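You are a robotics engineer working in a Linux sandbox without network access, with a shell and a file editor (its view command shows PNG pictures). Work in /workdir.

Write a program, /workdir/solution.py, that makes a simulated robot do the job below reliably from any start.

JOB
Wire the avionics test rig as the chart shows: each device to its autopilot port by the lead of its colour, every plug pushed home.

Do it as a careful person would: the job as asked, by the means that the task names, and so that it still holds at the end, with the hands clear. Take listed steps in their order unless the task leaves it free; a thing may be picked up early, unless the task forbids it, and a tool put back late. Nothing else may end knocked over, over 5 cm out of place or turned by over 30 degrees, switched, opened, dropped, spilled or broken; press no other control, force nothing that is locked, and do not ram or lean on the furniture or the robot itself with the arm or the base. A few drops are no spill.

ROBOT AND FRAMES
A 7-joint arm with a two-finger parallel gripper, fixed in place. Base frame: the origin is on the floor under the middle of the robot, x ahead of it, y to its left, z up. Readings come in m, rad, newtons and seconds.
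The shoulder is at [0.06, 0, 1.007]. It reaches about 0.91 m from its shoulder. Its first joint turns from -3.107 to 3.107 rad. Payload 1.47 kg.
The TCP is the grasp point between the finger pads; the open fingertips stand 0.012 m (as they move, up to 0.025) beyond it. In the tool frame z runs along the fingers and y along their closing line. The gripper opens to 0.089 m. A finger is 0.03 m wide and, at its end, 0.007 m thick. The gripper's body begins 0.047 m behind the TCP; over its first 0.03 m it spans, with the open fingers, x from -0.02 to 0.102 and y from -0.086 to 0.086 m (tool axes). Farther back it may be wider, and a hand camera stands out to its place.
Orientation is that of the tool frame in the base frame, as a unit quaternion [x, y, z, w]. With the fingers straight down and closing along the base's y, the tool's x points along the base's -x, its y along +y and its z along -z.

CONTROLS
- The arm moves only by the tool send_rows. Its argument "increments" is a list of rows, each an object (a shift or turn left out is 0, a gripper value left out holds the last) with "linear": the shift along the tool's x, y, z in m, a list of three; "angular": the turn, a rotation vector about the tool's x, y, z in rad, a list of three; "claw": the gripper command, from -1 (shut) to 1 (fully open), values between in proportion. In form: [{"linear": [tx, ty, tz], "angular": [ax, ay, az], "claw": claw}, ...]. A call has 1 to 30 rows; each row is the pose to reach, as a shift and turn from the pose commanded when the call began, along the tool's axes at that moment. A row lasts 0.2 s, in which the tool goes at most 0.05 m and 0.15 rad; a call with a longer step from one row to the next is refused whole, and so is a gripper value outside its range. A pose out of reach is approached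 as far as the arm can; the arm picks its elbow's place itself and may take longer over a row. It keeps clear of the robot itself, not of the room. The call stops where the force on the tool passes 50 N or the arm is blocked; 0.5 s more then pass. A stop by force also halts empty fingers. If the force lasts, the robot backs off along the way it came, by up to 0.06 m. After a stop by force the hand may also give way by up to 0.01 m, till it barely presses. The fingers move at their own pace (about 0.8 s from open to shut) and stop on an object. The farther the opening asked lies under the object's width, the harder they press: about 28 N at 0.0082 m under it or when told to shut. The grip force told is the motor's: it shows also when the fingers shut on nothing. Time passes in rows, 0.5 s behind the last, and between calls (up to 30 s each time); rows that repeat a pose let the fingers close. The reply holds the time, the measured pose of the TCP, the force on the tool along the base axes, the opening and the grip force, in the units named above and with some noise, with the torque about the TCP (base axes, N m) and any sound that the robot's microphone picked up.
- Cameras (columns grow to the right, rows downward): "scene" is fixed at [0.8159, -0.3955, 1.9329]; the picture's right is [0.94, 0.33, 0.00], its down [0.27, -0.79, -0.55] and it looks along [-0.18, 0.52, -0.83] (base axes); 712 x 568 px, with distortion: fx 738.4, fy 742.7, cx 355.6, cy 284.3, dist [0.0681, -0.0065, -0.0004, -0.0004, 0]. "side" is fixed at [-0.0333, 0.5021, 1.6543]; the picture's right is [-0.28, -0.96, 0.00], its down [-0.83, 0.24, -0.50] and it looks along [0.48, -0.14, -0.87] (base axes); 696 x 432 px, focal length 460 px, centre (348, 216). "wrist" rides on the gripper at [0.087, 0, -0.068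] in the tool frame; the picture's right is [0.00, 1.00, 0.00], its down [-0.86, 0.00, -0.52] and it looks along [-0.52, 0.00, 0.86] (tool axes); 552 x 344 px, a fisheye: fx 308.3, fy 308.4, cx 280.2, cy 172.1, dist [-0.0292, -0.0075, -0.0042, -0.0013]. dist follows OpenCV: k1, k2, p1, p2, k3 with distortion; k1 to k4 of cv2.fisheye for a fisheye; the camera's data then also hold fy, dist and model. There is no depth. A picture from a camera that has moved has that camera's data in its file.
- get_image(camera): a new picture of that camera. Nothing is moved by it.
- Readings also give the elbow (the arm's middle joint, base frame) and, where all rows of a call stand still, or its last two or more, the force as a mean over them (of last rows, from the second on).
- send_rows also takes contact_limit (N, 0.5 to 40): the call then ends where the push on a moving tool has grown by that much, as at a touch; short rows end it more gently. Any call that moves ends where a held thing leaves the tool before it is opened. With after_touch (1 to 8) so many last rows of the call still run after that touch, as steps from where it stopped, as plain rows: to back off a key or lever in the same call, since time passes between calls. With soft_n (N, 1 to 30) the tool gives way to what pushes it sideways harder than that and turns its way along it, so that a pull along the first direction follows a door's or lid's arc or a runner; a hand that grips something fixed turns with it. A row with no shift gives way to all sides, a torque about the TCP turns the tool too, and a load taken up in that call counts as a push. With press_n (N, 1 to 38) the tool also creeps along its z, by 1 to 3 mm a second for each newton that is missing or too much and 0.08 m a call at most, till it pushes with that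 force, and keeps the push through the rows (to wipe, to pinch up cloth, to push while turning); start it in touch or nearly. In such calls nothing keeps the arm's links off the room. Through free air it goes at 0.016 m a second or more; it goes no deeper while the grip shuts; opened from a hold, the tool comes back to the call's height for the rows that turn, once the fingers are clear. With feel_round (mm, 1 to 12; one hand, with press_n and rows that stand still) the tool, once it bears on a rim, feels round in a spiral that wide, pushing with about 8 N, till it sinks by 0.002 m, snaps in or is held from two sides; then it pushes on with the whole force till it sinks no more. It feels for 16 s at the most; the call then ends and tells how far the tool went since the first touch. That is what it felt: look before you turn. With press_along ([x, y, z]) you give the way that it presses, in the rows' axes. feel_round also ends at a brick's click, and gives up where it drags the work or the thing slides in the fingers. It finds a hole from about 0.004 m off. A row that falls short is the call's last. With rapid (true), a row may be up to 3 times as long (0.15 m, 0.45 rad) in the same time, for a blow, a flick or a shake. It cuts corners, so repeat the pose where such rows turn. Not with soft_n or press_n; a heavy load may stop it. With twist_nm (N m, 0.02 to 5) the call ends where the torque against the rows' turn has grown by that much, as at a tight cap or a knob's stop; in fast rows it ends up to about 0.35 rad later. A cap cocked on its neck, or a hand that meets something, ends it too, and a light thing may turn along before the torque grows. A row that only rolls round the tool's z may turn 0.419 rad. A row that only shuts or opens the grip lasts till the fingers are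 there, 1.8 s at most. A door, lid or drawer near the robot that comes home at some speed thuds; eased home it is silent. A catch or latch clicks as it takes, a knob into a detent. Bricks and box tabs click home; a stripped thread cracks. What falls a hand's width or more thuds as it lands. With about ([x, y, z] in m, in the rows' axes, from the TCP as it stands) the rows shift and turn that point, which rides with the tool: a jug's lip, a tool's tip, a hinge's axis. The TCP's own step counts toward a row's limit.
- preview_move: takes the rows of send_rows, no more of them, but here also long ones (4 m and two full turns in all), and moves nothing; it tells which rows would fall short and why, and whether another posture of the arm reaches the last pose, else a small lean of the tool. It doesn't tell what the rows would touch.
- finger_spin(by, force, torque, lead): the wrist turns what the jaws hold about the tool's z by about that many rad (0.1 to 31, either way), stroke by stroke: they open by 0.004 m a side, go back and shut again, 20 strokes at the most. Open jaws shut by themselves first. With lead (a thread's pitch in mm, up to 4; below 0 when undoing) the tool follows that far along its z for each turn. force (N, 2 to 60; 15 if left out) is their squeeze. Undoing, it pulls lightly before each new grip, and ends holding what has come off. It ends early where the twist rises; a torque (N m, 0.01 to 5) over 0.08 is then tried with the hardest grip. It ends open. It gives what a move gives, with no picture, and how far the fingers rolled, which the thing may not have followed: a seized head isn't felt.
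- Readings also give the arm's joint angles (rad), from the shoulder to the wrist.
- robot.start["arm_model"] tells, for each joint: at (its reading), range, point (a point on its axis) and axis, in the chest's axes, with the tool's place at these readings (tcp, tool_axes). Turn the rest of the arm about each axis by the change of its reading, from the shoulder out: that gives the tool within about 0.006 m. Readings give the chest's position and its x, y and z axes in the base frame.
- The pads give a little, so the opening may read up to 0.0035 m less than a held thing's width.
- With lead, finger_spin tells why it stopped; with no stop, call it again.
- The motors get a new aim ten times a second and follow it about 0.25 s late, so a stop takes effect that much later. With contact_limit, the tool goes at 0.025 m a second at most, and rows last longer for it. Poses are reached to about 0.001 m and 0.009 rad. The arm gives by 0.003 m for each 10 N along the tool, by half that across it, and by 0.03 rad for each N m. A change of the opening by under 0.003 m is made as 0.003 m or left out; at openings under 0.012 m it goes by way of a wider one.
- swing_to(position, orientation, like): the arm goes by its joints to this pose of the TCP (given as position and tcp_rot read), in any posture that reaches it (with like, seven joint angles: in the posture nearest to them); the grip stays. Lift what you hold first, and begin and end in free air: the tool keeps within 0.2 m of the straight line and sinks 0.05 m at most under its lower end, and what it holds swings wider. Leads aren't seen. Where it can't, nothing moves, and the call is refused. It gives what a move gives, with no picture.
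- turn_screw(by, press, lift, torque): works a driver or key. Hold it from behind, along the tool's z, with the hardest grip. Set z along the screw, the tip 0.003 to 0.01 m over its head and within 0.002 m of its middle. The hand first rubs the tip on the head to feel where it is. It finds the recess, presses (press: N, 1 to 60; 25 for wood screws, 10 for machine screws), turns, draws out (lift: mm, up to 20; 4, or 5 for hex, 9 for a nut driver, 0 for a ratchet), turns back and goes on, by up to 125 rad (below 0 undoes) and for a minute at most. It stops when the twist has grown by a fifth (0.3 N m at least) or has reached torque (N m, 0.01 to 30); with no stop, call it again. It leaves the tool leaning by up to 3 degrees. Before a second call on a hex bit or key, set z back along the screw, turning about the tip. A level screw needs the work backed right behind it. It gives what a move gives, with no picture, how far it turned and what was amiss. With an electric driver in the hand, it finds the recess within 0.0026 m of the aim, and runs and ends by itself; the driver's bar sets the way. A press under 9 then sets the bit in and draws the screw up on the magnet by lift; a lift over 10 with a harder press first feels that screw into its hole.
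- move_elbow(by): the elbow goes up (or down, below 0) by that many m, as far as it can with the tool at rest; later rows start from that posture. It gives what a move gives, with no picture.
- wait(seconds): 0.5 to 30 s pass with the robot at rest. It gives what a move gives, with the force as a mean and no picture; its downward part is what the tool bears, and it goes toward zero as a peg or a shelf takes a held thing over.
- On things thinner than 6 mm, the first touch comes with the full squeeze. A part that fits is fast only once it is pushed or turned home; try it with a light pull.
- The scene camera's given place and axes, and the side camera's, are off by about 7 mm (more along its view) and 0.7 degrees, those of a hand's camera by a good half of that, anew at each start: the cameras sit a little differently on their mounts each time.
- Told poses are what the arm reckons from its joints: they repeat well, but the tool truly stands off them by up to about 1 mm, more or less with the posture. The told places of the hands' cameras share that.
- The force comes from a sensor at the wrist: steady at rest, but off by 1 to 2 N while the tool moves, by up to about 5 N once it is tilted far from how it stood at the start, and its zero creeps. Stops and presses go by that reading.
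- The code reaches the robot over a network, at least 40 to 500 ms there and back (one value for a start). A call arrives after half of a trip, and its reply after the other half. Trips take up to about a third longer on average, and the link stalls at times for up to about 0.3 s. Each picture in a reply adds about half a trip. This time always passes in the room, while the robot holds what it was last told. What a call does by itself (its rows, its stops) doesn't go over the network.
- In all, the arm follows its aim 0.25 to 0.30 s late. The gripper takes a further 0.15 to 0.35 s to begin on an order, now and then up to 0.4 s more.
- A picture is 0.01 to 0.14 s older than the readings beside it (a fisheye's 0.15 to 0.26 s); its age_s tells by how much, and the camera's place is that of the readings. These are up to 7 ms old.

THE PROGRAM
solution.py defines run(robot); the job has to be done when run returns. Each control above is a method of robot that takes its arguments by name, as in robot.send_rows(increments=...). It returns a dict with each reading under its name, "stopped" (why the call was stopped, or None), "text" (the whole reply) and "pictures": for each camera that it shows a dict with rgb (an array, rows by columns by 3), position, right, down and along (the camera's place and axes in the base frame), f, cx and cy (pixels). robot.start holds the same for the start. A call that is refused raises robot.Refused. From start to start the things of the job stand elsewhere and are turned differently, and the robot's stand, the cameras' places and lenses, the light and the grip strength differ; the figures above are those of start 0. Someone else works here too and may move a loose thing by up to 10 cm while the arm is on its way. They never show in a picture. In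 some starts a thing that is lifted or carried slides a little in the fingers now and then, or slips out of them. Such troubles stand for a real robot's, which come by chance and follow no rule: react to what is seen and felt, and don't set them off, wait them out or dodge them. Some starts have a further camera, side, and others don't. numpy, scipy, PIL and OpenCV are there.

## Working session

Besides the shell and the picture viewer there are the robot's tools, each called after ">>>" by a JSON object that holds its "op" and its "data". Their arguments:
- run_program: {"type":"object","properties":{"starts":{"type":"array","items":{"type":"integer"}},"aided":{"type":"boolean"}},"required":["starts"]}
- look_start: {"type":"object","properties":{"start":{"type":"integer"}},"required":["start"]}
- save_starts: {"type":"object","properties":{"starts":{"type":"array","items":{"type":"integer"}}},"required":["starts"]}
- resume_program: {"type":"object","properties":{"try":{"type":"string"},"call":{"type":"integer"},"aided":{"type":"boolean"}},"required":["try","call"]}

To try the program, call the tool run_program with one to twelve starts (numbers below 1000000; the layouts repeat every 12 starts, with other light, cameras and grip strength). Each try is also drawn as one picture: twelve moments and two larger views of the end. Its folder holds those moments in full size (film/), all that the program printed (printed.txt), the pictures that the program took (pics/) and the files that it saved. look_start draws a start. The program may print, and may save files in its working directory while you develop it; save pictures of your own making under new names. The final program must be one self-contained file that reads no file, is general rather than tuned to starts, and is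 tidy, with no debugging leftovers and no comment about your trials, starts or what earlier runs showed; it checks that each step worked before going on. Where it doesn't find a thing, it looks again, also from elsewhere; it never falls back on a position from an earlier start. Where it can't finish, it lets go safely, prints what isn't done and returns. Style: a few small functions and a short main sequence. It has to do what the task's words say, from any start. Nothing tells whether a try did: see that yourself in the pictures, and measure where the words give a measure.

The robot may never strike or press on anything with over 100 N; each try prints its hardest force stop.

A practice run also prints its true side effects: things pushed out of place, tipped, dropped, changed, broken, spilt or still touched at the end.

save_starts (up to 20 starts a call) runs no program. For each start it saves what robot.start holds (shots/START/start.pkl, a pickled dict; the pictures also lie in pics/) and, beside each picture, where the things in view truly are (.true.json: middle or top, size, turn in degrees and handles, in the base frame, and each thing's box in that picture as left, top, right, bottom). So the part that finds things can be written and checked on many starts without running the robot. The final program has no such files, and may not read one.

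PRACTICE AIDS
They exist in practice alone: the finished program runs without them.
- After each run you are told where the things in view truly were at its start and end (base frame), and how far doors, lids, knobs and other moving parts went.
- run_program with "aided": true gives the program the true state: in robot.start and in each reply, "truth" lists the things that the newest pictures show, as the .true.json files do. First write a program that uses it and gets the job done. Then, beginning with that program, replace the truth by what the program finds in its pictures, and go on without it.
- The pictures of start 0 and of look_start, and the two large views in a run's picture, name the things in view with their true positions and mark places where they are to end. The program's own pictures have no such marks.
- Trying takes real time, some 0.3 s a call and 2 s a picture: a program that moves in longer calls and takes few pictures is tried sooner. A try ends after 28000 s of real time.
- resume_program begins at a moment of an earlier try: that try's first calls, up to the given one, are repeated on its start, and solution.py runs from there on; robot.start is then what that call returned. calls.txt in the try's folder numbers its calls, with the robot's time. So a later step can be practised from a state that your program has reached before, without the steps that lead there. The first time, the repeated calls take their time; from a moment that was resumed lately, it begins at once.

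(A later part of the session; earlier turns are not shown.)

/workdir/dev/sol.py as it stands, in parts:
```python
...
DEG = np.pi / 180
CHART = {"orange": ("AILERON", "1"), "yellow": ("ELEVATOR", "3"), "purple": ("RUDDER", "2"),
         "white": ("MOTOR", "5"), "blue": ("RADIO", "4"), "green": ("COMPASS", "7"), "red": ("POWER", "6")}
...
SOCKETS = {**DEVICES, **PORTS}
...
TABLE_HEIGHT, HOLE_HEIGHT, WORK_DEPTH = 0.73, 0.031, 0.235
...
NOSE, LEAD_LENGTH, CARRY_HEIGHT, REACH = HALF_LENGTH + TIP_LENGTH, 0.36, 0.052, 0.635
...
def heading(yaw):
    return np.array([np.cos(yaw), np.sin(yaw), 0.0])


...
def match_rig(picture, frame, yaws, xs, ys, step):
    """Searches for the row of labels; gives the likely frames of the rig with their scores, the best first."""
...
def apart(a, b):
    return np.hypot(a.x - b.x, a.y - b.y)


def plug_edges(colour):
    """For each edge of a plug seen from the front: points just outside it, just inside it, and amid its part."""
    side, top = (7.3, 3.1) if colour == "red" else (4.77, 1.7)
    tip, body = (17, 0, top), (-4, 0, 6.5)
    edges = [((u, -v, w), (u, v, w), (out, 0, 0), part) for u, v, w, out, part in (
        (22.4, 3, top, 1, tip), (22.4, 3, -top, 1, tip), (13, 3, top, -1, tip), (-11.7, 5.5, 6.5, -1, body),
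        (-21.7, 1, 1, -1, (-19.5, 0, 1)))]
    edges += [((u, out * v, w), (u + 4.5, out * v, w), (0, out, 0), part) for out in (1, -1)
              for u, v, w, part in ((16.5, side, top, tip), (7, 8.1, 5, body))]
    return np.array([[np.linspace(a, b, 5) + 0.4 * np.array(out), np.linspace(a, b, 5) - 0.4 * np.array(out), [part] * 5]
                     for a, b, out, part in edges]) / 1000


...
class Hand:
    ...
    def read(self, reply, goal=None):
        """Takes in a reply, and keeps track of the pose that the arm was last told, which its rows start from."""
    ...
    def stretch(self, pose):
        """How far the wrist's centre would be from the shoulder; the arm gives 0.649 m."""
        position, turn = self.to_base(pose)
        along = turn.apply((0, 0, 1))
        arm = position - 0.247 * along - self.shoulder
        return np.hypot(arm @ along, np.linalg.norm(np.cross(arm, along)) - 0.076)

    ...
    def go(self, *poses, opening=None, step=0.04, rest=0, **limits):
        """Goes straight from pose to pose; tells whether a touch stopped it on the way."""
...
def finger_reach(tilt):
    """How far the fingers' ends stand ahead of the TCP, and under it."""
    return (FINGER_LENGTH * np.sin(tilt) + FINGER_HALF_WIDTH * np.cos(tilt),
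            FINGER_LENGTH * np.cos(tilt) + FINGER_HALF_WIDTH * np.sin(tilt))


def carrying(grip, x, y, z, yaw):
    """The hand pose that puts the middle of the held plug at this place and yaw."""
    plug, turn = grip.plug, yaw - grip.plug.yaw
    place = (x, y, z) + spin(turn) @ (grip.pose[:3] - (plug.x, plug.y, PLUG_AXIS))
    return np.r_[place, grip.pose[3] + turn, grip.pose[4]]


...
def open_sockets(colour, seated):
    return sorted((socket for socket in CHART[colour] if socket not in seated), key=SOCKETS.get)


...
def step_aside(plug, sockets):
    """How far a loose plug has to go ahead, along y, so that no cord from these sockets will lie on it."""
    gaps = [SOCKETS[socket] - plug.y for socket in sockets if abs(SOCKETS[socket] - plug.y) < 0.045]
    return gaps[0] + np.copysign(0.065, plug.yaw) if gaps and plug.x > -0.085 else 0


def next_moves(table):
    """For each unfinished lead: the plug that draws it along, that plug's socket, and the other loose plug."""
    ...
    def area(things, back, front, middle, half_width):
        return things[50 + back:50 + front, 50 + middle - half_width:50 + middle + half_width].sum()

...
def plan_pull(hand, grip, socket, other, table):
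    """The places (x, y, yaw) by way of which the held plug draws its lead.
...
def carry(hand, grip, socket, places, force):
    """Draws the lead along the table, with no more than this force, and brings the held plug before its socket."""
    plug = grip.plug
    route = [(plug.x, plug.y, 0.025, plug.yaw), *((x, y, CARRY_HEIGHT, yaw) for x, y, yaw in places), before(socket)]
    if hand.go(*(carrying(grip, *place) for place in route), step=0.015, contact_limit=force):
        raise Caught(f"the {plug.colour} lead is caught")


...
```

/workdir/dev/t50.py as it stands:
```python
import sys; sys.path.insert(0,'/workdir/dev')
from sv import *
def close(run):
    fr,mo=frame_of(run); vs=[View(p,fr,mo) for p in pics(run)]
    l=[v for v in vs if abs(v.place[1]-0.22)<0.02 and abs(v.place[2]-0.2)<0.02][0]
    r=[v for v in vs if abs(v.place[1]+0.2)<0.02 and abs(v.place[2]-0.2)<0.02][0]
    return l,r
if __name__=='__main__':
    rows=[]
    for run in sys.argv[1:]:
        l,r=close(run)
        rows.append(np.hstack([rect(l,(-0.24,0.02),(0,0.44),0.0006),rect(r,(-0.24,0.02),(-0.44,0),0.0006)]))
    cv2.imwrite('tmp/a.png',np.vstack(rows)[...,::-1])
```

```bash
cd /workdir; sed -n 330,640p dev/sol.py
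```

```text
    def __init__(self, view, xs, ys, seated):
        self.seated, self.points = set(seated), grid(np.arange(*xs, CELL), np.arange(*ys, CELL), PLUG_AXIS)
        sockets = [((-0.036, SOCKETS[s] - 0.011, 0.022), (0, SOCKETS[s] + 0.011, 0.039)) for s in seated]
        self.maps = colour_maps(view, self.points, RIG_BOXES + sockets)
        self.plugs = [plug for colour in CHART if not self.seated.issuperset(CHART[colour])
                      for plug in find_plugs(self.maps, self.points, colour)]

    def cells(self, points):
        index = np.rint((points[..., :2] - self.points[0, 0, :2]) / CELL).astype(int)
        return tuple(np.moveaxis(index.clip(0, np.array(self.points.shape[:2]) - 1), -1, 0))

    def clutter(self, plug, points):
        """What is at these points besides the plug's own lead: tall things, low things, hanging cords, any cords."""
        x, y, cells = points[..., 0], points[..., 1], self.cells(points)
        low, tall = ((x > box[0][0]) & (y > box[0][1]) & (y < box[1][1]) for box in RIG_BOXES)
        for socket in self.seated:
            tall |= (x > -0.028) & (abs(y - SOCKETS[socket]) < HALF_WIDTH)
        for other in self.plugs:
            if other.colour != plug.colour or apart(other, plug) > 0.015:
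                low |= patch(points, other.x, other.y, other.yaw, (-0.018, 0.023), (-HALF_WIDTH, HALF_WIDTH)) > 0
        cords = {colour: self.maps[colour][cells] > 0.6 for colour in CHART if colour != plug.colour}
        if "white" in cords:
            cords["white"] &= patch(points, plug.x, plug.y, plug.yaw, (0.009, 0.027), (-0.01, 0.01)) == 0
        hanging = [cord & (x > -0.085) for colour, cord in cords.items() if self.seated.intersection(CHART[colour])]
        return tall, low, np.any(hanging + [np.zeros_like(low)], 0), np.any(list(cords.values()), 0)

    def crowding(self, plug, yaw, doubt):
        """For each point, how crowded the plug would be if it lay about there at this yaw."""
        tall, low, hanging, cords = self.clutter(plug, self.points)
        barred = cv2.dilate(np.uint8(tall), np.ones((41, 41))) | (self.points[..., 0] < -WORK_DEPTH)
        room, bed = (patch(STENCIL, 0, 0, yaw, (-0.026, 0.024), (-side, side)) for side in (0.024, 0.011))
        things = np.maximum(0.4 * barred, low | hanging)
        cost = cv2.filter2D(things, -1, room) + cv2.filter2D(0.5 * cords, -1, bed)
        return cv2.GaussianBlur(cost, (0, 0), doubt / CELL)

    def free_place(self, plug, x, y, yaw):
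        """A free place for the plug near a point, which does not stretch a lead that is plugged in."""
        xs, ys = self.points[..., 0], self.points[..., 1]
        cost = self.crowding(plug, yaw, 0.005) + 400 * np.hypot(xs - x, ys - y)
        for socket in self.seated.intersection(CHART.get(plug.colour, ())):
            cost += 1e4 * (np.hypot(xs, ys - SOCKETS[socket]) - max(0.29, np.hypot(x, y - SOCKETS[socket]))).clip(0)
        return self.points[np.unravel_index(cost.argmin(), cost.shape)][:2]


# ---------------------------------------------------------------- moving

class Hand:
    """Moves the tool through poses given in the rig's frame."""

    def __init__(self, robot):
        self.robot, self.frame, self.mount, self.floor = robot, None, np.zeros(6), 0
        self.shoulder = np.array(robot.start["chest position"]) + (0.06, 0, 0)
        self.sounds, self.snapped, self.pops = "", set(), 0
        self.read(robot.start)

    def read(self, reply, goal=None):
        """Takes in a reply, and keeps track of the pose that the arm was last told, which its rows start from."""
        self.reply, self.opening, stopped = reply, reply["gripper_width"], reply.get("stopped")
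        position, turn = self.aim = np.array(reply["position"]), Rotation.from_quat(reply["tcp_rot"])
        self.sounds += str(reply.get("heard"))
        self.pops += str(reply.get("heard")).count("pop")
        if goal and not stopped:
            shift, twist = position - goal[0], (goal[1].inv() * turn).as_rotvec()
            if "out of reach" in reply["text"] and np.linalg.norm(shift) > 0.005:
                raise Failed("a pose is out of the arm's reach")
            if np.linalg.norm(shift) < 0.0015 and np.linalg.norm(twist) < 0.015:
                self.aim = goal[0] + 0.3 * shift, goal[1] * Rotation.from_rotvec(0.3 * twist)
        return stopped

    def to_base(self, pose):
        return (self.frame[:3] + spin(self.frame[3]) @ pose[:3],
                Rotation.from_euler("ZXY", [self.frame[3] + pose[3], np.pi, pose[4]]))

    def bearing(self, pose):
        x, y, _ = self.to_base(pose)[0] - self.shoulder
        return np.arctan2(y, x)

    def unwound(self, pose):
        """The same pose, with its yaw inside the range of the wrist."""
        ahead = self.bearing(pose) - self.frame[3]
        return np.r_[pose[:3], ahead + wrap(pose[3] - ahead), pose[4]]

    @property
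    def pose(self):
        x, y, z = (spin(-self.frame[3]) @ Rotation.from_quat(self.reply["tcp_rot"]).as_matrix()).T
        place = spin(-self.frame[3]) @ (self.reply["position"] - self.frame[:3])
        return self.unwound(np.r_[place, np.arctan2(y[0], -y[1]), np.arctan2(x[2], -z[2])])

    def stretch(self, pose):
        """How far the wrist's centre would be from the shoulder; the arm gives 0.649 m."""
        position, turn = self.to_base(pose)
        along = turn.apply((0, 0, 1))
        arm = position - 0.247 * along - self.shoulder
        return np.hypot(arm @ along, np.linalg.norm(np.cross(arm, along)) - 0.076)

    def swing(self, *pose):
        """Goes to a pose in free air, with the elbow up."""
        position, turn = self.to_base(pose)
        bearing = self.bearing(pose)
        like = [bearing, 0.1, 0, 2.1, 0, 0.8, wrap(bearing - self.frame[3] - pose[3])]
        self.read(self.robot.swing_to(position=position.tolist(), orientation=turn.as_quat().tolist(), like=like))

    def go(self, *poses, opening=None, step=0.04, rest=0, **limits):
        """Goes straight from pose to pose; tells whether a touch stopped it on the way."""
        path = [self.pose]
        for pose in map(self.unwound, poses):
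            gap = pose - path[-1]
            count = int(max(np.linalg.norm(gap[:3]) / step, np.linalg.norm(gap[3:]) / 0.12)) + 1
            path += list(np.linspace(path[-1], pose, count + 1)[1:])
        path = [self.to_base(pose) for pose in path[1:] + path[-1:] * rest]
        claw = {} if opening is None else {"claw": 2 * opening / FULL_OPENING - 1}
        while path:
            part, back = path[:30], self.aim[1].inv()
            rows = [{"linear": back.apply(position - self.aim[0]).tolist(),
                     "angular": (back * turn).as_rotvec().tolist(), **claw} for position, turn in part]
            stopped = self.read(self.robot.send_rows(increments=rows, **limits), part[-1])
            if not stopped:
                path = path[30:]
            elif "left the tool" not in stopped:
                return True
            elif self.opening < 0.01:
                raise Failed("the plug has slipped out of the fingers")
            else:
                path = path[np.argmin([np.linalg.norm(position - self.aim[0]) for position, _ in part]):]
        return False

    def jaws(self, opening):
        """Opens or shuts the fingers; gives the opening that they reach."""
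        for _ in range(2):
            reply = self.robot.send_rows(increments=[{"claw": 2 * opening / FULL_OPENING - 1}])
            if not self.read(reply, self.aim):
                break
        return self.opening

    def picture(self, camera="wrist"):
        """A picture, taken once the arm has come to rest."""
        self.read(self.robot.wait(seconds=0.5), self.aim)
        return self.robot.get_image(camera=camera)["pictures"][camera]

    def look(self):
        return View(self.picture(), self.frame, self.mount)


def finger_reach(tilt):
    """How far the fingers' ends stand ahead of the TCP, and under it."""
    return (FINGER_LENGTH * np.sin(tilt) + FINGER_HALF_WIDTH * np.cos(tilt),
            FINGER_LENGTH * np.cos(tilt) + FINGER_HALF_WIDTH * np.sin(tilt))


def carrying(grip, x, y, z, yaw):
    """The hand pose that puts the middle of the held plug at this place and yaw."""
    plug, turn = grip.plug, yaw - grip.plug.yaw
    place = (x, y, z) + spin(turn) @ (grip.pose[:3] - (plug.x, plug.y, PLUG_AXIS))
    return np.r_[place, grip.pose[3] + turn, grip.pose[4]]


def carried(grip, pose):
    """Where the middle of the held plug is, and its yaw, at this hand pose."""
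    yaw = grip.plug.yaw + pose[3] - grip.pose[3]
    return (*(pose - carrying(grip, 0, 0, 0, yaw))[:3], yaw)


# ---------------------------------------------------------------- the job

def find_rig(hand):
    """Goes to the places where the fixed cameras seem to show the rig, till the hand camera sees it there."""
    guesses = [match_rig(picture, np.array([0, 0, TABLE_HEIGHT, 0]), np.arange(-90, 91, 1.5) * DEG, (0.25, 1), (-0.8, 0.8), 0.003)
               for camera, picture in hand.robot.start["pictures"].items() if camera != "wrist"]
    seen = []
    for _, hand.frame in [guess for rank in zip(*guesses) for guess in rank][:8]:
        with suppress(hand.robot.Refused):
            hand.swing(-0.07, 0, 0.35, 0, LOOK_TILT)
        score, hand.frame = match_rig(hand.picture(), hand.frame, np.arange(-6, 6.1, 0.5) * DEG, (-0.11, 0.15), (-0.48, 0.5), 0.002)[0]
        seen.append((score, hand.frame))
        if score > 0.62:
            break
    score, hand.frame = max(seen, key=lambda match: match[0])
    if score < 0.45:
        raise Failed("the rig is not in sight")


def measure_rig(hand):
    """Measures the rig's place, and the hand camera's mount, from ever more different views; gives these views."""
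    pictures, hand.mount, spread = [], np.zeros(6), np.r_[[0.01] * 4, [0.004] * 3, [0.007] * 3]
    for x, y, z, yaw, tilt in SIGHTINGS:
        hand.swing(x, y, z, yaw * DEG, tilt * DEG)
        pictures.append(hand.picture())
        hand.frame, hand.mount = fit_rig(pictures, hand.frame, hand.mount, spread, 0.007)
    return [View(picture, hand.frame, hand.mount) for picture in pictures]


def feel_table(hand, table):
    """Touches a free place on the table, to know its height as the fingers meet it."""
    x, y = table.free_place(Plug(None, 1, 0, 0, 0), -0.1, 0, 0)
    hand.go((x, y, FINGER_LENGTH + 0.07, 0, 0), opening=0)
    hand.go((x, y, FINGER_LENGTH + 0.015, 0, 0), step=0.02)
    if hand.go((x, y, FINGER_LENGTH - 0.008, 0, 0), step=0.002, contact_limit=3):
        hand.floor = np.clip(hand.pose[2] - FINGER_LENGTH, -0.004, 0.004)
    hand.go((x, y, 0.15, 0, 0))


def open_sockets(colour, seated):
    return sorted((socket for socket in CHART[colour] if socket not in seated), key=SOCKETS.get)


def survey(hand):
    """Looks over the table from the middle, and from the sides if something is missing.

    Gives the view from the middle, with the loose plugs, and the sockets whose plugs may not be home: those
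    that were not heard to snap, or all of them after a pop that no empty socket explains.
    """
    filled, plugs = set(), []
    for y in (0, 0.25, -0.25):
        hand.swing(-0.14, y, 0.3, 0, LOOK_TILT)
        if hand.opening < 0.08:
            hand.jaws(FULL_OPENING)
        view = hand.look()
        filled |= filled_sockets(view)
        seated = filled & hand.snapped
        table = Table(view, (-0.27, 0.06), (max(y - 0.49, -0.49), min(y + 0.49, 0.49)), seated)
        overview, plugs = table if y == 0 else overview, distinct(plugs + table.plugs)
        if seated == hand.snapped and all(sum(p.colour == colour and p.score > 0.95 for p in plugs)
                                          >= len(open_sockets(colour, seated)) for colour in CHART):
            break
    hand.snapped = set() if hand.pops > len(hand.snapped - seated) else set(seated)
    overview.seated, overview.plugs, hand.pops = seated, plugs, 0
    return overview, filled - hand.snapped


def span(colour):
    return sorted(SOCKETS[socket] for socket in CHART[colour])


def traps(loop, colour, dragged=False):
    """Whether one lead's loop, which can be dragged a little way, could fence in another that is too short to go round it."""
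    fence = np.clip(SOCKETS[CHART[colour][0]], *span(loop))
    out, back = (abs(fence - SOCKETS[end]) for end in CHART[colour])
    return out < 0.31 + 0.025 * dragged and out + back > 0.37


def fenced_in(plug, begun, colour):
    """Whether a loose plug's lead could no longer be finished once the lead of this colour is."""
    right, left = span(colour)
    depth = 0.26 - 0.45 * (left - right)
    return traps(colour, plug.colour, right < plug.y < left) and (begun or plug.x > -depth)


def step_aside(plug, sockets):
    """How far a loose plug has to go ahead, along y, so that no cord from these sockets will lie on it."""
    gaps = [SOCKETS[socket] - plug.y for socket in sockets if abs(SOCKETS[socket] - plug.y) < 0.045]
    return gaps[0] + np.copysign(0.065, plug.yaw) if gaps and plug.x > -0.085 else 0


def next_moves(table):
    """For each unfinished lead: the plug that draws it along, that plug's socket, and the other loose plug."""
    moves = []
    for colour in CHART:
        sockets = open_sockets(colour, table.seated)
        ends = sorted([p for p in table.plugs if p.colour == colour][:len(sockets)], key=lambda p: p.y)
        if ends:
            first = 0 if np.mean([p.y for p in ends]) > np.mean([SOCKETS[s] for s in sockets]) else -1
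            moves.append(Move(ends.pop(first), sockets[first], ends[0] if ends else None, 0))
    if not moves:
        raise Failed("no loose plug is in sight")
    return moves


def choose(table, covers, setbacks):
    """The next move. A begun lead is finished first; then comes the one nearest to the rig that is under no loose
    lead and fences none in.

    Plugs that crowd it, or lie under its sockets, step aside first; a lead with an end out of sight is drawn forth.
    """
    moves = next_moves(table)
    begun = [colour for colour in CHART if len(open_sockets(colour, table.seated)) == 1]

    def cost(move):
        colour, tried = move.plug.colour, setbacks[move.plug.colour]
        fenced = sum(3 * max(map(abs, span(m.plug.colour))) for m in moves
                     if m is not move and fenced_in(m.plug, m.plug.colour in begun, colour))
        covered = any(m.plug.colour in covers[colour] for m in moves)
        rank = 0.2 * fenced - 0.45 if colour in begun else fenced + covered + 0.3 * (move.other is None)
        just_shifted = any(isinstance(last, Way) for last in tried[-1:])
        return rank - 0.15 * just_shifted + 0.07 * max(len(tried) - 2, 0) + abs(move.plug.x + 0.045)

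    best = min(moves, key=cost)
    moves.remove(best)
    plug, tries = best.plug, len(setbacks[best.plug.colour])
    for move in moves:
        aside, turns = step_aside(move.plug, CHART[plug.colour]), len(setbacks[move.plug.colour])
        if aside and plug.colour not in begun and turns < 2:
            return move._replace(aside=aside)
        if apart(move.plug, plug) < 0.045 and tries > turns + 1:
            return move._replace(aside=np.copysign(0.035, move.plug.y - plug.y))
    if best.other is None and plug.colour not in begun and tries < 3:
        return best._replace(aside=np.copysign(0.08, plug.yaw))
    return best


def inspect(hand, plug, seated):
    """Looks at a plug from straight above; gives the plug and the table round it."""
    yaw = np.clip(plug.yaw, -120 * DEG, 120 * DEG)
    pose = np.r_[(plug.x, plug.y, 0.1) - 0.055 * heading(yaw), yaw, LOOK_TILT]
    try:
        hand.swing(*pose)
    except hand.robot.Refused:
        hand.go(pose + 0.1 * UP, pose)
    table = Table(hand.look(), plug.x + np.array([-0.12, 0.12]), plug.y + np.array([-0.12, 0.12]), seated)
    near = [p for p in table.plugs if p.colour == plug.colour and apart(p, plug) < 0.035]
    if not near:
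        raise Failed(f"the {plug.colour} plug is not where it was")
```

```bash
cd /workdir; sed -n 640,1000p dev/sol.py
```

```text
        raise Failed(f"the {plug.colour} plug is not where it was")
    return near[0], table


def plan_grasp(table, plug, tried):
    """The least crowded way to take a plug. Spans are in mm along and across the plug."""
    around = grid(np.arange(-50, 50) * CELL, np.arange(-50, 50) * CELL, 0) @ spin(plug.yaw).T + (plug.x, plug.y, 0)
    tall, low, hanging, cords = table.clutter(plug, around)

    def area(things, back, front, middle, half_width):
        return things[50 + back:50 + front, 50 + middle - half_width:50 + middle + half_width].sum()

    def cost(way):
        if way.by_ends:
            crowd = area(tall, -44, 44, way.off, 17) + 0.3 * area(hanging, -27, 27, way.off, 17) + area(cords, -27, 27, 0, 7)
            crowd += sum(area(low & (around[..., 0] < -0.006), *span, way.off, 17) for span in ((-26, -12), (12, 26)))
        else:
            back, front = way.off - 23, way.off + 11
            crowd = area(tall, back, front, 0, 40) + area(low, back, front, 0, 23) + 0.3 * area(hanging, back - 7, front, 0, 22)
            held = (-14, 20) if way in PLUGGING_WAYS else (max(back, -14), min(front, 14))
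            crowd += 0.05 * area(cords, back, front, 0, 20) + area(cords, *held, 0, 7)
        detour = 25 + 3 * len(tried) if way in SHIFTING_WAYS else 60 * (Caught in tried[-1:])
        detour += 150 * (OnSide in tried[-1:] and tried.count(OnSide) > 1 and not way.by_ends)
        return crowd + 0.4 * abs(way.off) + 30 * tried.count(way) + detour

    best = min(PLUGGING_WAYS + SHIFTING_WAYS, key=cost)
    if cost(best) > 70 + 35 * len(tried):
        raise Failed(f"the {plug.colour} plug is hemmed in")
    return best


def grasp_pose(hand, plug, way, socket, least_tilt):
    """The hand's pose for a grasp. By its sides, a plug is taken with as little tilt as the reach allows."""
    if way.by_ends:
        across = plug.yaw + np.pi / 2
        place = (plug.x, plug.y, hand.floor + FINGER_LENGTH + 0.0102) + way.off / 1000 * heading(across)
        return np.r_[place, wrap(2 * across) / 2, 0]
    for tilt in np.arange(least_tilt, 36, 2) * DEG:
        front, under = finger_reach(tilt)
        height = hand.floor + under + np.clip(0.009 - 2 * FINGER_HALF_WIDTH * np.sin(tilt), 0.001, 0.0045)
        place = (plug.x, plug.y, height) + (HALF_LENGTH - 0.004 - front + way.off / 1000) * heading(plug.yaw)
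        pose = np.r_[place, plug.yaw, tilt]
        seated = carrying(Grip(plug, pose), -HALF_LENGTH, SOCKETS[socket], HOLE_HEIGHT, 0)
        if max(hand.stretch(pose), hand.stretch(seated)) < REACH:
            break
    return pose


def take(hand, plug, pose, width):
    """Comes down on a plug and shuts the fingers on it."""
    hand.go(pose + 0.055 * UP, opening=width + 0.01, rest=4)
    hand.go(pose + 0.03 * UP)
    if hand.go(pose, step=0.005, contact_limit=3) and hand.pose[2] > pose[2] + 0.0035:
        raise Failed(f"something is in the way at the {plug.colour} plug")
    if not 0.012 < hand.jaws(0) < width + 0.0018:
        raise Failed(f"the {plug.colour} plug does not lie right in the fingers")
    return Grip(plug, np.r_[pose[:2], hand.pose[2], pose[3:]])


def let_go(hand):
    """Opens the fingers a little and lifts them clear; away from a socket, they feel for cords that hang on to them."""
    x, y, z, yaw, tilt = hand.pose
    above, at_socket = (x, y, max(z, 0.12), yaw, tilt), x > -0.04 and z > 0.045
    for opening, force in ((hand.opening + 0.008, 5), (hand.opening + 0.033, 5), (0, 8), (FULL_OPENING, 20)):
        hand.jaws(np.clip(opening, 0.02, FULL_OPENING))
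        if at_socket or not hand.go(above, step=0.01, contact_limit=force):
            break
    hand.go(above, (min(x, -0.06), y, max(z, 0.15), yaw, tilt), step=0.025)


def set_down(hand, grip, table, aside=0):
    """Lays the held plug on a free place near by, or so far aside along y."""
    x, y, z, yaw = carried(grip, hand.pose)
    goal, height = table.free_place(grip.plug, x, y + aside, yaw), max(z, 0.022)
    hand.go(carrying(grip, x, y, height, yaw), carrying(grip, *goal, height, yaw), step=0.005, contact_limit=6)
    x, y, _, _ = carried(grip, hand.pose)
    hand.go(carrying(grip, x, y, PLUG_AXIS, yaw), step=0.005, contact_limit=3)


def straighten(hand, grip, table):
    """Draws the held plug away from its lead's seated end till the cord is taut, which takes hooks and kinks out of it."""
    plug, ends = grip.plug, CHART[grip.plug.colour]
    for socket in table.seated.intersection(ends):
        side = np.sign(np.mean([SOCKETS[end] for end in ends]) - SOCKETS[socket])
        yaw = side * np.arccos((np.clip(plug.x, -0.2, -0.08) + 0.03) / LEAD_LENGTH)
        x, y, z, turned = carried(grip, hand.pose)
        slack, taut = (carrying(grip, *((-0.03, SOCKETS[socket], 0.04) + length * heading(yaw)), yaw) for length in (0.28, 0.38))
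        if not hand.go(carrying(grip, x, y, max(z, 0.04), turned), slack, step=0.01, contact_limit=5):
            hand.go(taut, step=0.002, contact_limit=3)


def shift(hand, grip, way, aside, table):
    """Moves a plug that is crowded or in the way to a free place."""
    plug = grip.plug
    if way in SHIFTING_WAYS and not way.by_ends:
        drawn = (plug.x, plug.y, PLUG_AXIS + 0.002) + np.sign(way.off) * 0.025 * heading(plug.yaw)
        hand.go(carrying(grip, *drawn, plug.yaw), step=0.005, contact_limit=4)
    set_down(hand, grip, table, aside)


def roll_over(hand):
    """Rolls a plug that is held by its ends till it would tip over, and lowers it to the table."""
    above = hand.pose + 0.025 * UP
    rolled = np.r_[above[:3] - FINGER_LENGTH * heading(above[3]), above[3], 58 * DEG]
    hand.go(above, rolled, step=0.01)
    hand.go(rolled - 0.045 * UP, step=0.005, contact_limit=3)


def trail(other, goal, lane, beyond):
    """The way (x, y) that a lead's loose plug goes if the lead is drawn along a lane to its socket, and so far beyond."""
    side = np.sign(goal - other.y)

    def depth(drawn):
        return other.x + (1 - np.exp(-drawn / 0.43)) * (lane - 0.045 * (beyond < 0.05) - other.x)

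    x = depth(max(abs(goal - other.y) + beyond - 0.33, 0))
    length = max(abs(goal - other.y) - min(np.sqrt(0.315 ** 2 - (x + 0.06) ** 2), LEAD_LENGTH - beyond), 0)
    drawn = np.r_[np.arange(0, length, 0.01), length]
    return np.c_[depth(drawn), other.y + side * drawn]


def plan_pull(hand, grip, socket, other, table):
    """The places (x, y, yaw) by way of which the held plug draws its lead.

    A loose other plug is to drag nothing along, and to come to lie free and outside of any loop.
    """
    plug, goal = grip.plug, SOCKETS[socket]
    if other is None:
        return [(min(plug.x, -0.08), plug.y, plug.yaw), (-0.08, goal, plug.yaw / 2), (-0.06, goal, 0)]
    side, options = np.sign(goal - other.y), []
    crowding = table.crowding(other, -side * np.pi / 2, 0.011)
    loose = [table.maps[colour] > 0.6 for colour in CHART if colour != plug.colour and open_sockets(colour, table.seated)]
    snags = cv2.GaussianBlur(sum(loose, np.zeros(crowding.shape)), (0, 0), 6)
    fences = [SOCKETS[port] for loop, (_, port) in CHART.items() if port in table.seated and traps(loop, plug.colour)]
    for lane in np.arange(-0.205, -0.044, 0.01):
        for beyond in np.arange(0, 0.371 - side * goal, 0.03):
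            far = goal + side * beyond
            if beyond and hand.stretch(carrying(grip, lane, far, CARRY_HEIGHT, side * np.pi / 2)) > REACH:
                break
            way = trail(other, goal, lane, beyond)
            x, y = way[-1]
            fenced = sum(side * (fence - y) > -0.02 for fence in fences) * np.clip((x + 0.19) / 0.05, 0, 1)
            cost = crowding[table.cells(way[-1])] + 250 * snags[table.cells(way)].sum() + 100 * fenced
            options.append((cost + 600 * abs(lane - plug.x) + 150 * beyond, lane, far, plug.yaw if beyond else plug.yaw / 2))
    _, lane, far, yaw = min(options)
    return [(lane, plug.y, plug.yaw), (lane, far, yaw), (min(lane, -0.06), goal, 0)]


def before(socket):
    """The place and yaw at which a held plug waits before its socket, in sight of the hand camera."""
    return -NOSE - 0.012, SOCKETS[socket], HOLE_HEIGHT + 0.015, 0


def carry(hand, grip, socket, places, force):
    """Draws the lead along the table, with no more than this force, and brings the held plug before its socket."""
    plug = grip.plug
    route = [(plug.x, plug.y, 0.025, plug.yaw), *((x, y, CARRY_HEIGHT, yaw) for x, y, yaw in places), before(socket)]
    if hand.go(*(carrying(grip, *place) for place in route), step=0.015, contact_limit=force):
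        raise Caught(f"the {plug.colour} lead is caught")


def line_up(hand, grip, socket):
    """Looks at the held plug and the labels; gives the hand pose that has the plug level, its tip at the socket."""
    view, pose = hand.look(), hand.pose
    frame, _ = fit_rig([view.picture], hand.frame, hand.mount, np.r_[[0.002] * 3, [1e-6] * 7], 0.004)
    mouth = spin(-frame[3]) @ (frame - hand.frame)[:3] * (1, 1, 0) + (0, SOCKETS[socket], HOLE_HEIGHT)
    middle, pitch = find_held_plug(view, grip.plug.colour, np.array(carried(grip, pose)[:3]))
    tip = middle + NOSE * np.array([np.cos(pitch), 0, np.sin(pitch)])
    for askew in np.sign(pitch) * np.arange(7) * DEG:
        touch = np.r_[mouth + Rotation.from_euler("y", pitch - askew).apply(pose[:3] - tip), 0, pose[4] - pitch + askew]
        home = touch + TIP_LENGTH * FORWARD
        if home[4] > -10 * DEG and home[0] + finger_reach(max(home[4], 0))[0] < 0.001 and hand.stretch(home) < REACH + 0.005:
            return touch
    raise (NoseUp if pitch > 6 * DEG else Failed)(f"the {grip.plug.colour} plug sits askew in the fingers")


def push(hand, touch):
    """Pushes the held plug on from where it touches, and harder if it has begun to go in; tells whether it snapped."""
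    hand.sounds = ""
    for force in (24, 38):
        hand.go(touch + (0.02 + force / 2000) * FORWARD, step=0.002, contact_limit=force)
        if "snap" in hand.sounds or hand.pose[0] < touch[0] + 0.0025:
            break
    return "snap" in hand.sounds


def insert(hand, grip, socket):
    """Pushes the held plug in till it snaps, trying round the measured place if it meets the socket's face."""
    for y, z in ((0, 0), (0, -1.5), (0, 1.5), (1.2, 0), (-1.2, 0)):
        touch = line_up(hand, grip, socket) + (0, y / 1000, z / 1000, 0, 0)
        hand.go(touch - 0.01 * FORWARD, touch - 0.005 * FORWARD, step=0.01, rest=1)
        if push(hand, touch):
            return hand.snapped.add(socket)
        hand.go(touch - 0.01 * FORWARD, carrying(grip, *before(socket)), step=0.005)
    raise Failed(f"the {grip.plug.colour} plug does not go into {socket}")


def press_home(hand, socket):
    """Takes hold of a plug that is seen at its socket and pushes it home; tells whether it was there."""
    plug = Plug(None, -HALF_LENGTH - 0.003, SOCKETS[socket], 0, 1)
    pose = grasp_pose(hand, plug, PLUGGING_WAYS[0], socket, 6) + (HOLE_HEIGHT - PLUG_AXIS) * UP
    with suppress(Failed, hand.robot.Refused):
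        take(hand, plug, pose, 2 * HALF_WIDTH)
        push(hand, pose - 0.006 * FORWARD)
        hand.snapped.add(socket)
    let_go(hand)
    return socket in hand.snapped


def pick_up(hand, move, seated, tried):
    """Takes a plug in the best way that is left; gives the grip and that way."""
    plug, table = inspect(hand, move.plug, seated)
    way = plan_grasp(table, plug, tried)
    tried.append(None if move.aside else way)
    pose = grasp_pose(hand, plug, way, move.socket, 16 if NoseUp in tried else 6)
    return take(hand, plug, pose, 2 * (HALF_LENGTH if way.by_ends else HALF_WIDTH)), way


def make_move(hand, move, overview, tried):
    """Plugs a plug in, or only shifts it, and lets go. What went wrong is noted, so that the next try goes another way."""
    grip = None
    overview.plugs.remove(move.plug)
    try:
        grip, way = pick_up(hand, move, overview.seated, tried)
        if hand.opening < FLAT_WIDTH:
            raise OnSide(f"the {grip.plug.colour} plug lies on its side")
        if way.by_ends and OnSide in tried[-2:]:
            roll_over(hand)
        elif way in SHIFTING_WAYS or move.aside:
            shift(hand, grip, way, move.aside, overview)
        else:
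            carry(hand, grip, move.socket, plan_pull(hand, grip, move.socket, move.other, overview), min(4 + len(tried), 9))
            insert(hand, grip, move.socket)
            tried.clear()
    except (Failed, hand.robot.Refused) as trouble:
        print(trouble)
        tried.append(type(trouble))
        if grip and hand.opening > 0.01:
            if isinstance(trouble, (Caught, OnSide)):
                straighten(hand, grip, overview)
            set_down(hand, grip, overview, move.aside)
    finally:
        let_go(hand)


def prepare(hand):
    """Finds and measures the rig, and feels for the table; tells which leads lie across which."""
    find_rig(hand)
    views = measure_rig(hand)
    feel_table(hand, survey(hand)[0])
    return find_covers([view for view in views if abs(view.place[1]) > 0.15])


def advance(hand, covers, setbacks):
    """Looks over the work and does the next step of it; tells whether none was left."""
    overview, doubtful = survey(hand)
    if len(hand.snapped) == len(SOCKETS):
        return True
    if not any([press_home(hand, socket) for socket in sorted(doubtful)]):
        move = choose(overview, covers, setbacks)
        make_move(hand, move, overview, setbacks[move.plug.colour])
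    return False


def repeat(tries, step, hand, *args):
    """Repeats a step till it gives a result, also after a failure."""
    for _ in range(tries):
        try:
            result = step(hand, *args)
            if result:
                return result
        except (Failed, hand.robot.Refused) as trouble:
            print(trouble)
    return None


def run(robot):
    hand = Hand(robot)
    covers = repeat(3, prepare, hand)
    if covers and repeat(60, advance, hand, covers, {colour: [] for colour in CHART}):
        print("All leads are plugged in.")
    else:
        print("Not plugged in:", ", ".join(socket for socket in SOCKETS if socket not in hand.snapped))
```

```bash
cd /workdir; cp dev/sol.py dev/sol_v10.py; python3 - <<'EOF'
p='dev/sol.py'
s=open(p).read()
def rep(a,b):
    global s
    assert s.count(a)==1,(s.count(a),a)
    s=s.replace(a,b)
rep('''    return np.array([[np.linspace(a, b, 5) + 0.4 * np.array(out), np.linspace(a, b, 5) - 0.4 * np.array(out), [part] * 5]
                     for a, b, out, part in edges]) / 1000
''','''    lines = [(np.linspace(a, b, 5), 0.4 * np.array(out), part) for a, b, out, part in edges]
    return np.array([[line + out, line - out, [part] * 5] for line, out, part in lines]) / 1000
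''')
rep('''    guesses = [match_rig(picture, np.array([0, 0, TABLE_HEIGHT, 0]), np.arange(-90, 91, 1.5) * DEG, (0.25, 1), (-0.8, 0.8), 0.003)
               for camera, picture in hand.robot.start["pictures"].items() if camera != "wrist"]
    seen = []
''','''    base, seen = np.array([0, 0, TABLE_HEIGHT, 0]), []
    guesses = [match_rig(picture, base, np.arange(-90, 91, 1.5) * DEG, (0.25, 1), (-0.8, 0.8), 0.003)
               for camera, picture in hand.robot.start["pictures"].items() if camera != "wrist"]
''')
rep('''        score, hand.frame = match_rig(hand.picture(), hand.frame, np.arange(-6, 6.1, 0.5) * DEG, (-0.11, 0.15), (-0.48, 0.5), 0.002)[0]
''','''        yaws = np.arange(-6, 6.1, 0.5) * DEG
        score, hand.frame = match_rig(hand.picture(), hand.frame, yaws, (-0.11, 0.15), (-0.48, 0.5), 0.002)[0]
''')
rep('''    """Whether one lead's loop, which can be dragged a little way, could fence in another that is too short to go round it."""
''','''    """Whether one lead's loop, which gives a little if dragged, could fence in a lead too short to go round it."""
''')
rep('''def choose(table, covers, setbacks):
    """The next move. A begun lead is finished first; then comes the one nearest to the rig that is under no loose
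    lead and fences none in.

    Plugs that crowd it, or lie under its sockets, step aside first; a lead with an end out of sight is drawn forth.
    """
    moves = next_moves(table)
''','''def make_way(best, others, begun, setbacks):
    """The best move, or one that has to come before it.

    Plugs that crowd its plug, or lie under its sockets, step aside; a lead with an end out of sight is drawn forth.
    """
    plug, tries = best.plug, len(setbacks[best.plug.colour])
    for move in others:
        aside, turns = step_aside(move.plug, CHART[plug.colour]), len(setbacks[move.plug.colour])
        if aside and plug.colour not in begun and turns < 2:
            return move._replace(aside=aside)
        if apart(move.plug, plug) < 0.045 and tries > turns + 1:
            return move._replace(aside=np.copysign(0.035, move.plug.y - plug.y))
    if best.other is None and plug.colour not in begun and tries < 3:
        return best._replace(aside=np.copysign(0.08, plug.yaw))
    return best


def choose(table, covers, setbacks):
    """The next move. A begun lead is finished first; then comes the one nearest to the rig that is under no loose
    lead and fences none in. The farther out a lead's device is, the harder it is to get the lead out of a fence."""
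    moves = next_moves(table)
''')
rep('''    best = min(moves, key=cost)
    moves.remove(best)
    plug, tries = best.plug, len(setbacks[best.plug.colour])
    for move in moves:
        aside, turns = step_aside(move.plug, CHART[plug.colour]), len(setbacks[move.plug.colour])
        if aside and plug.colour not in begun and turns < 2:
            return move._replace(aside=aside)
        if apart(move.plug, plug) < 0.045 and tries > turns + 1:
            return move._replace(aside=np.copysign(0.035, move.plug.y - plug.y))
    if best.other is None and plug.colour not in begun and tries < 3:
        return best._replace(aside=np.copysign(0.08, plug.yaw))
    return best
''','''    best = min(moves, key=cost)
    return make_way(best, [move for move in moves if move is not best], begun, setbacks)
''')
rep('''            crowd = area(tall, -44, 44, way.off, 17) + 0.3 * area(hanging, -27, 27, way.off, 17) + area(cords, -27, 27, 0, 7)
''','''            crowd = area(tall, -44, 44, way.off, 17) + 0.3 * area(hanging, -27, 27, way.off, 17)
            crowd += area(cords, -27, 27, 0, 7)
''')
rep('''            crowd = area(tall, back, front, 0, 40) + area(low, back, front, 0, 23) + 0.3 * area(hanging, back - 7, front, 0, 22)
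''','''            crowd = area(tall, back, front, 0, 40) + area(low, back, front, 0, 23)
            crowd += 0.3 * area(hanging, back - 7, front, 0, 22)
''')
rep('''    """Opens the fingers a little and lifts them clear; away from a socket, they feel for cords that hang on to them."""
''','''    """Opens the fingers a little and lifts them clear; away from a socket, they feel for cords that hang on."""
''')
rep('''    """Draws the held plug away from its lead's seated end till the cord is taut, which takes hooks and kinks out of it."""
''','''    """Draws the held plug away from its lead's seated end till the cord is taut, to take hooks and kinks out."""
''')
rep('''        slack, taut = (carrying(grip, *((-0.03, SOCKETS[socket], 0.04) + length * heading(yaw)), yaw) for length in (0.28, 0.38))
''','''        anchor = (-0.03, SOCKETS[socket], 0.04)
        slack, taut = (carrying(grip, *(anchor + length * heading(yaw)), yaw) for length in (0.28, 0.38))
''')
rep('''    loose = [table.maps[colour] > 0.6 for colour in CHART if colour != plug.colour and open_sockets(colour, table.seated)]
''','''    loose = [table.maps[c] > 0.6 for c in CHART if c != plug.colour and open_sockets(c, table.seated)]
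''')
rep('''            options.append((cost + 600 * abs(lane - plug.x) + 150 * beyond, lane, far, plug.yaw if beyond else plug.yaw / 2))
''','''            detour = 600 * abs(lane - plug.x) + 150 * beyond
            options.append((cost + detour, lane, far, plug.yaw if beyond else plug.yaw / 2))
''')
rep('''        if home[4] > -10 * DEG and home[0] + finger_reach(max(home[4], 0))[0] < 0.001 and hand.stretch(home) < REACH + 0.005:
''','''        fingers_clear = home[4] > -10 * DEG and home[0] + finger_reach(max(home[4], 0))[0] < 0.001
        if fingers_clear and hand.stretch(home) < REACH + 0.005:
''')
rep('''    """Plugs a plug in, or only shifts it, and lets go. What went wrong is noted, so that the next try goes another way."""
''','''    """Plugs a plug in, or only shifts it, and lets go. What goes wrong is noted, so that it is then done otherwise."""
''')
rep('''            carry(hand, grip, move.socket, plan_pull(hand, grip, move.socket, move.other, overview), min(4 + len(tried), 9))
''','''            places = plan_pull(hand, grip, move.socket, move.other, overview)
            carry(hand, grip, move.socket, places, min(4 + len(tried), 9))
''')
open(p,'w').write(s)
EOF
awk 'length>120{print FILENAME": "FNR": "length}' dev/sol.py; python3 - <<'EOF'
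import sys, importlib.util, numpy as np
def load(n,p):
    sp=importlib.util.spec_from_file_location(n,p); m=importlib.util.module_from_spec(sp); sp.loader.exec_module(m); return m
a=load('a','/workdir/dev/sol_v10.py'); b=load('b','/workdir/dev/sol.py')
for c in ('red','white'):
    print(np.abs(a.plug_edges(c)-b.plug_edges(c)).max(), a.plug_edges(c).shape)
EOF
diff dev/sol_v10.py dev/sol.py | head -150; python3 -m pyflakes dev/sol.py 2>&1 | head; cat dev/order.py | head -60
```

```text
dev/sol.py: 757: 122
0.0 (9, 3, 5, 3)
0.0 (9, 3, 5, 3)
275,276c275,276
<     return np.array([[np.linspace(a, b, 5) + 0.4 * np.array(out), np.linspace(a, b, 5) - 0.4 * np.array(out), [part] * 5]
<                      for a, b, out, part in edges]) / 1000
---
>     lines = [(np.linspace(a, b, 5), 0.4 * np.array(out), part) for a, b, out, part in edges]
>     return np.array([[line + out, line - out, [part] * 5] for line, out, part in lines]) / 1000
496c496,497
<     guesses = [match_rig(picture, np.array([0, 0, TABLE_HEIGHT, 0]), np.arange(-90, 91, 1.5) * DEG, (0.25, 1), (-0.8, 0.8), 0.003)
---
>     base, seen = np.array([0, 0, TABLE_HEIGHT, 0]), []
>     guesses = [match_rig(picture, base, np.arange(-90, 91, 1.5) * DEG, (0.25, 1), (-0.8, 0.8), 0.003)
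498d498
<     seen = []
502c502,503
<         score, hand.frame = match_rig(hand.picture(), hand.frame, np.arange(-6, 6.1, 0.5) * DEG, (-0.11, 0.15), (-0.48, 0.5), 0.002)[0]
---
>         yaws = np.arange(-6, 6.1, 0.5) * DEG
>         score, hand.frame = match_rig(hand.picture(), hand.frame, yaws, (-0.11, 0.15), (-0.48, 0.5), 0.002)[0]
564c565
<     """Whether one lead's loop, which can be dragged a little way, could fence in another that is too short to go round it."""
---
>     """Whether one lead's loop, which gives a little if dragged, could fence in a lead too short to go round it."""
597,599c598,599
< def choose(table, covers, setbacks):
<     """The next move. A begun lead is finished first; then comes the one nearest to the rig that is under no loose
<     lead and fences none in.
---
> def make_way(best, others, begun, setbacks):
>     """The best move, or one that has to come before it.
601c601
<     Plugs that crowd it, or lie under its sockets, step aside first; a lead with an end out of sight is drawn forth.
---
>     Plugs that crowd its plug, or lie under its sockets, step aside; a lead with an end out of sight is drawn forth.
602a603,617
>     plug, tries = best.plug, len(setbacks[best.plug.colour])
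>     for move in others:
>         aside, turns = step_aside(move.plug, CHART[plug.colour]), len(setbacks[move.plug.colour])
>         if aside and plug.colour not in begun and turns < 2:
>             return move._replace(aside=aside)
>         if apart(move.plug, plug) < 0.045 and tries > turns + 1:
>             return move._replace(aside=np.copysign(0.035, move.plug.y - plug.y))
>     if best.other is None and plug.colour not in begun and tries < 3:
>         return best._replace(aside=np.copysign(0.08, plug.yaw))
>     return best
> 
> 
> def choose(table, covers, setbacks):
>     """The next move. A begun lead is finished first; then comes the one nearest to the rig that is under no loose
>     lead and fences none in. The farther out a lead's device is, the harder it is to get the lead out of a fence."""
616,626c631
<     moves.remove(best)
<     plug, tries = best.plug, len(setbacks[best.plug.colour])
<     for move in moves:
<         aside, turns = step_aside(move.plug, CHART[plug.colour]), len(setbacks[move.plug.colour])
<         if aside and plug.colour not in begun and turns < 2:
<             return move._replace(aside=aside)
<         if apart(move.plug, plug) < 0.045 and tries > turns + 1:
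<             return move._replace(aside=np.copysign(0.035, move.plug.y - plug.y))
<     if best.other is None and plug.colour not in begun and tries < 3:
<         return best._replace(aside=np.copysign(0.08, plug.yaw))
<     return best
---
>     return make_way(best, [move for move in moves if move is not best], begun, setbacks)
654c659,660
<             crowd = area(tall, -44, 44, way.off, 17) + 0.3 * area(hanging, -27, 27, way.off, 17) + area(cords, -27, 27, 0, 7)
---
>             crowd = area(tall, -44, 44, way.off, 17) + 0.3 * area(hanging, -27, 27, way.off, 17)
>             crowd += area(cords, -27, 27, 0, 7)
658c664,665
<             crowd = area(tall, back, front, 0, 40) + area(low, back, front, 0, 23) + 0.3 * area(hanging, back - 7, front, 0, 22)
---
>             crowd = area(tall, back, front, 0, 40) + area(low, back, front, 0, 23)
>             crowd += 0.3 * area(hanging, back - 7, front, 0, 22)
700c707
<     """Opens the fingers a little and lifts them clear; away from a socket, they feel for cords that hang on to them."""
---
>     """Opens the fingers a little and lifts them clear; away from a socket, they feel for cords that hang on."""
720c727
<     """Draws the held plug away from its lead's seated end till the cord is taut, which takes hooks and kinks out of it."""
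---
>     """Draws the held plug away from its lead's seated end till the cord is taut, to take hooks and kinks out."""
726c733,734
<         slack, taut = (carrying(grip, *((-0.03, SOCKETS[socket], 0.04) + length * heading(yaw)), yaw) for length in (0.28, 0.38))
---
>         anchor = (-0.03, SOCKETS[socket], 0.04)
>         slack, taut = (carrying(grip, *(anchor + length * heading(yaw)), yaw) for length in (0.28, 0.38))
771c779
<     loose = [table.maps[colour] > 0.6 for colour in CHART if colour != plug.colour and open_sockets(colour, table.seated)]
---
>     loose = [table.maps[c] > 0.6 for c in CHART if c != plug.colour and open_sockets(c, table.seated)]
783c791,792
<             options.append((cost + 600 * abs(lane - plug.x) + 150 * beyond, lane, far, plug.yaw if beyond else plug.yaw / 2))
---
>             detour = 600 * abs(lane - plug.x) + 150 * beyond
>             options.append((cost + detour, lane, far, plug.yaw if beyond else plug.yaw / 2))
811c820,821
<         if home[4] > -10 * DEG and home[0] + finger_reach(max(home[4], 0))[0] < 0.001 and hand.stretch(home) < REACH + 0.005:
---
>         fingers_clear = home[4] > -10 * DEG and home[0] + finger_reach(max(home[4], 0))[0] < 0.001
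>         if fingers_clear and hand.stretch(home) < REACH + 0.005:
859c869
<     """Plugs a plug in, or only shifts it, and lets go. What went wrong is noted, so that the next try goes another way."""
---
>     """Plugs a plug in, or only shifts it, and lets go. What goes wrong is noted, so that it is then done otherwise."""
871c881,882
<             carry(hand, grip, move.socket, plan_pull(hand, grip, move.socket, move.other, overview), min(4 + len(tried), 9))
---
>             places = plan_pull(hand, grip, move.socket, move.other, overview)
>             carry(hand, grip, move.socket, places, min(4 + len(tried), 9))
python3.13: No module named pyflakes
import sys; sys.path.insert(0,'/workdir/dev')
from t50 import *
import sol
for n in range(48,60):
    log=load('023_start%d'%n)
    plugs0=[Plug(**p) for p in [e for e in log if e[0]=='out' and e[1]=='survey'][1][2][0][0]]
    cov=sol.find_covers(close('023_start%d'%n)); print({k:v for k,v in cov.items() if v},end=' ')
    class T: pass
    t=T(); t.plugs=list(plugs0); t.seated=set(); seq=[]; sb={c:[] for c in CHART}
    while len(t.seated)<14 and len(seq)<25:
        try: p,s,o,mw=sol.choose(t,cov,sb)
        except Failed: break
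        t.plugs.remove(p)
        if mw or (p.x>-0.043):
            sb[p.colour].append(None if mw else sol.Way(True,0)); seq.append('(%s%s)'%(p.colour[0],'%+.0f'%(mw*1e3) if mw else '')); t.plugs.append(p._replace(x=min(p.x,-0.057),y=p.y+mw)); t.plugs.sort(key=lambda q:-q.score); continue
        seq.append(s[:3]); sb[p.colour]=[]; t.seated.add(s)
        if o is not None:
            t.plugs.remove(o); side=np.sign(SOCKETS[s]-o.y); x=np.clip(0.62*p.x+0.38*o.x-0.018,-0.2,-0.06)
            y=SOCKETS[s]-side*np.sqrt(0.315**2-(x+0.06)**2)
            t.plugs.append(o._replace(x=x,y=y) if side*(y-o.y)>0 else o)
        elif len(sol.open_sockets(p.colour,t.seated))==1:
            t.plugs.append(p._replace(x=-0.08,y=SOCKETS[s]-np.sign(SOCKETS[s])*0.31))
    print(n%12,' '.join(seq))
```

```bash
cd /workdir; sed -n 750,765p dev/sol.py; python3 - <<'EOF'
p='dev/sol.py'
s=open(p).read()
a='''    """The way (x, y) that a lead's loose plug goes if the lead is drawn along a lane to its socket, and so far beyond."""
'''
b='''    """The way (x, y) of a lead's loose plug if the lead is drawn along a lane to its socket, and so far beyond."""
'''
assert s.count(a)==1
open(p,'w').write(s.replace(a,b))
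EOF
awk 'length>120{print FILENAME": "FNR": "length}' dev/sol.py; cd dev; timeout 500 python3 order.py; cd ..; cp dev/sol.py solution.py; python3 -c "import ast;ast.parse(open('/workdir/solution.py').read())"
```

```text
    above = hand.pose + 0.025 * UP
    rolled = np.r_[above[:3] - FINGER_LENGTH * heading(above[3]), above[3], 58 * DEG]
    hand.go(above, rolled, step=0.01)
    hand.go(rolled - 0.045 * UP, step=0.005, contact_limit=3)


def trail(other, goal, lane, beyond):
    """The way (x, y) that a lead's loose plug goes if the lead is drawn along a lane to its socket, and so far beyond."""
    side = np.sign(goal - other.y)

    def depth(drawn):
        return other.x + (1 - np.exp(-drawn / 0.43)) * (lane - 0.045 * (beyond < 0.05) - other.x)

    x = depth(max(abs(goal - other.y) + beyond - 0.33, 0))
    length = max(abs(goal - other.y) - min(np.sqrt(0.315 ** 2 - (x + 0.06) ** 2), LEAD_LENGTH - beyond), 0)
    drawn = np.r_[np.arange(0, length, 0.01), length]
{} 0 COM 7 (y) ELE 3 POW 6 AIL 1 5 MOT RUD 2 RAD 4
{} 1 (o+32) COM 7 AIL 1 POW 6 ELE 3 5 MOT RAD 4 RUD 2
{'blue': ['red'], 'green': ['white']} 2 (y+55) 5 MOT COM 7 ELE 3 RUD 2 POW 6 AIL 1 RAD 4
{} 3 (y+23) (g) COM 7 ELE 3 POW 6 AIL 1 5 MOT RUD 2 RAD 4
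{} 4 (g) COM 7 (y) ELE 3 POW 6 5 MOT AIL 1 RAD 4 RUD 2
{} 5 COM 7 (r-87) ELE 3 POW 6 AIL 1 5 MOT RUD 2 RAD 4
{} 6 (y+31) (g) COM 7 ELE 3 POW 6 5 MOT AIL 1 RAD 4 RUD 2
{'green': ['red']} 7 (y+43) (g-81) (r) POW 6 COM 7 ELE 3 5 MOT AIL 1 RUD 2 RAD 4
{'green': ['red']} 8 (y+63) (r) POW 6 (g) COM 7 ELE 3 AIL 1 5 MOT RAD 4 RUD 2
{'white': ['blue']} 9 COM 7 ELE 3 POW 6 RUD 2 AIL 1 RAD 4 5 MOT
{'orange': ['yellow']} 10 COM 7 (o+35) (r) POW 6 (o+108) ELE 3 AIL 1 5 MOT RAD 4 RUD 2
{} 11 (g) COM 7 (r-33) ELE 3 POW 6 AIL 1 5 MOT RAD 4 RUD 2
```

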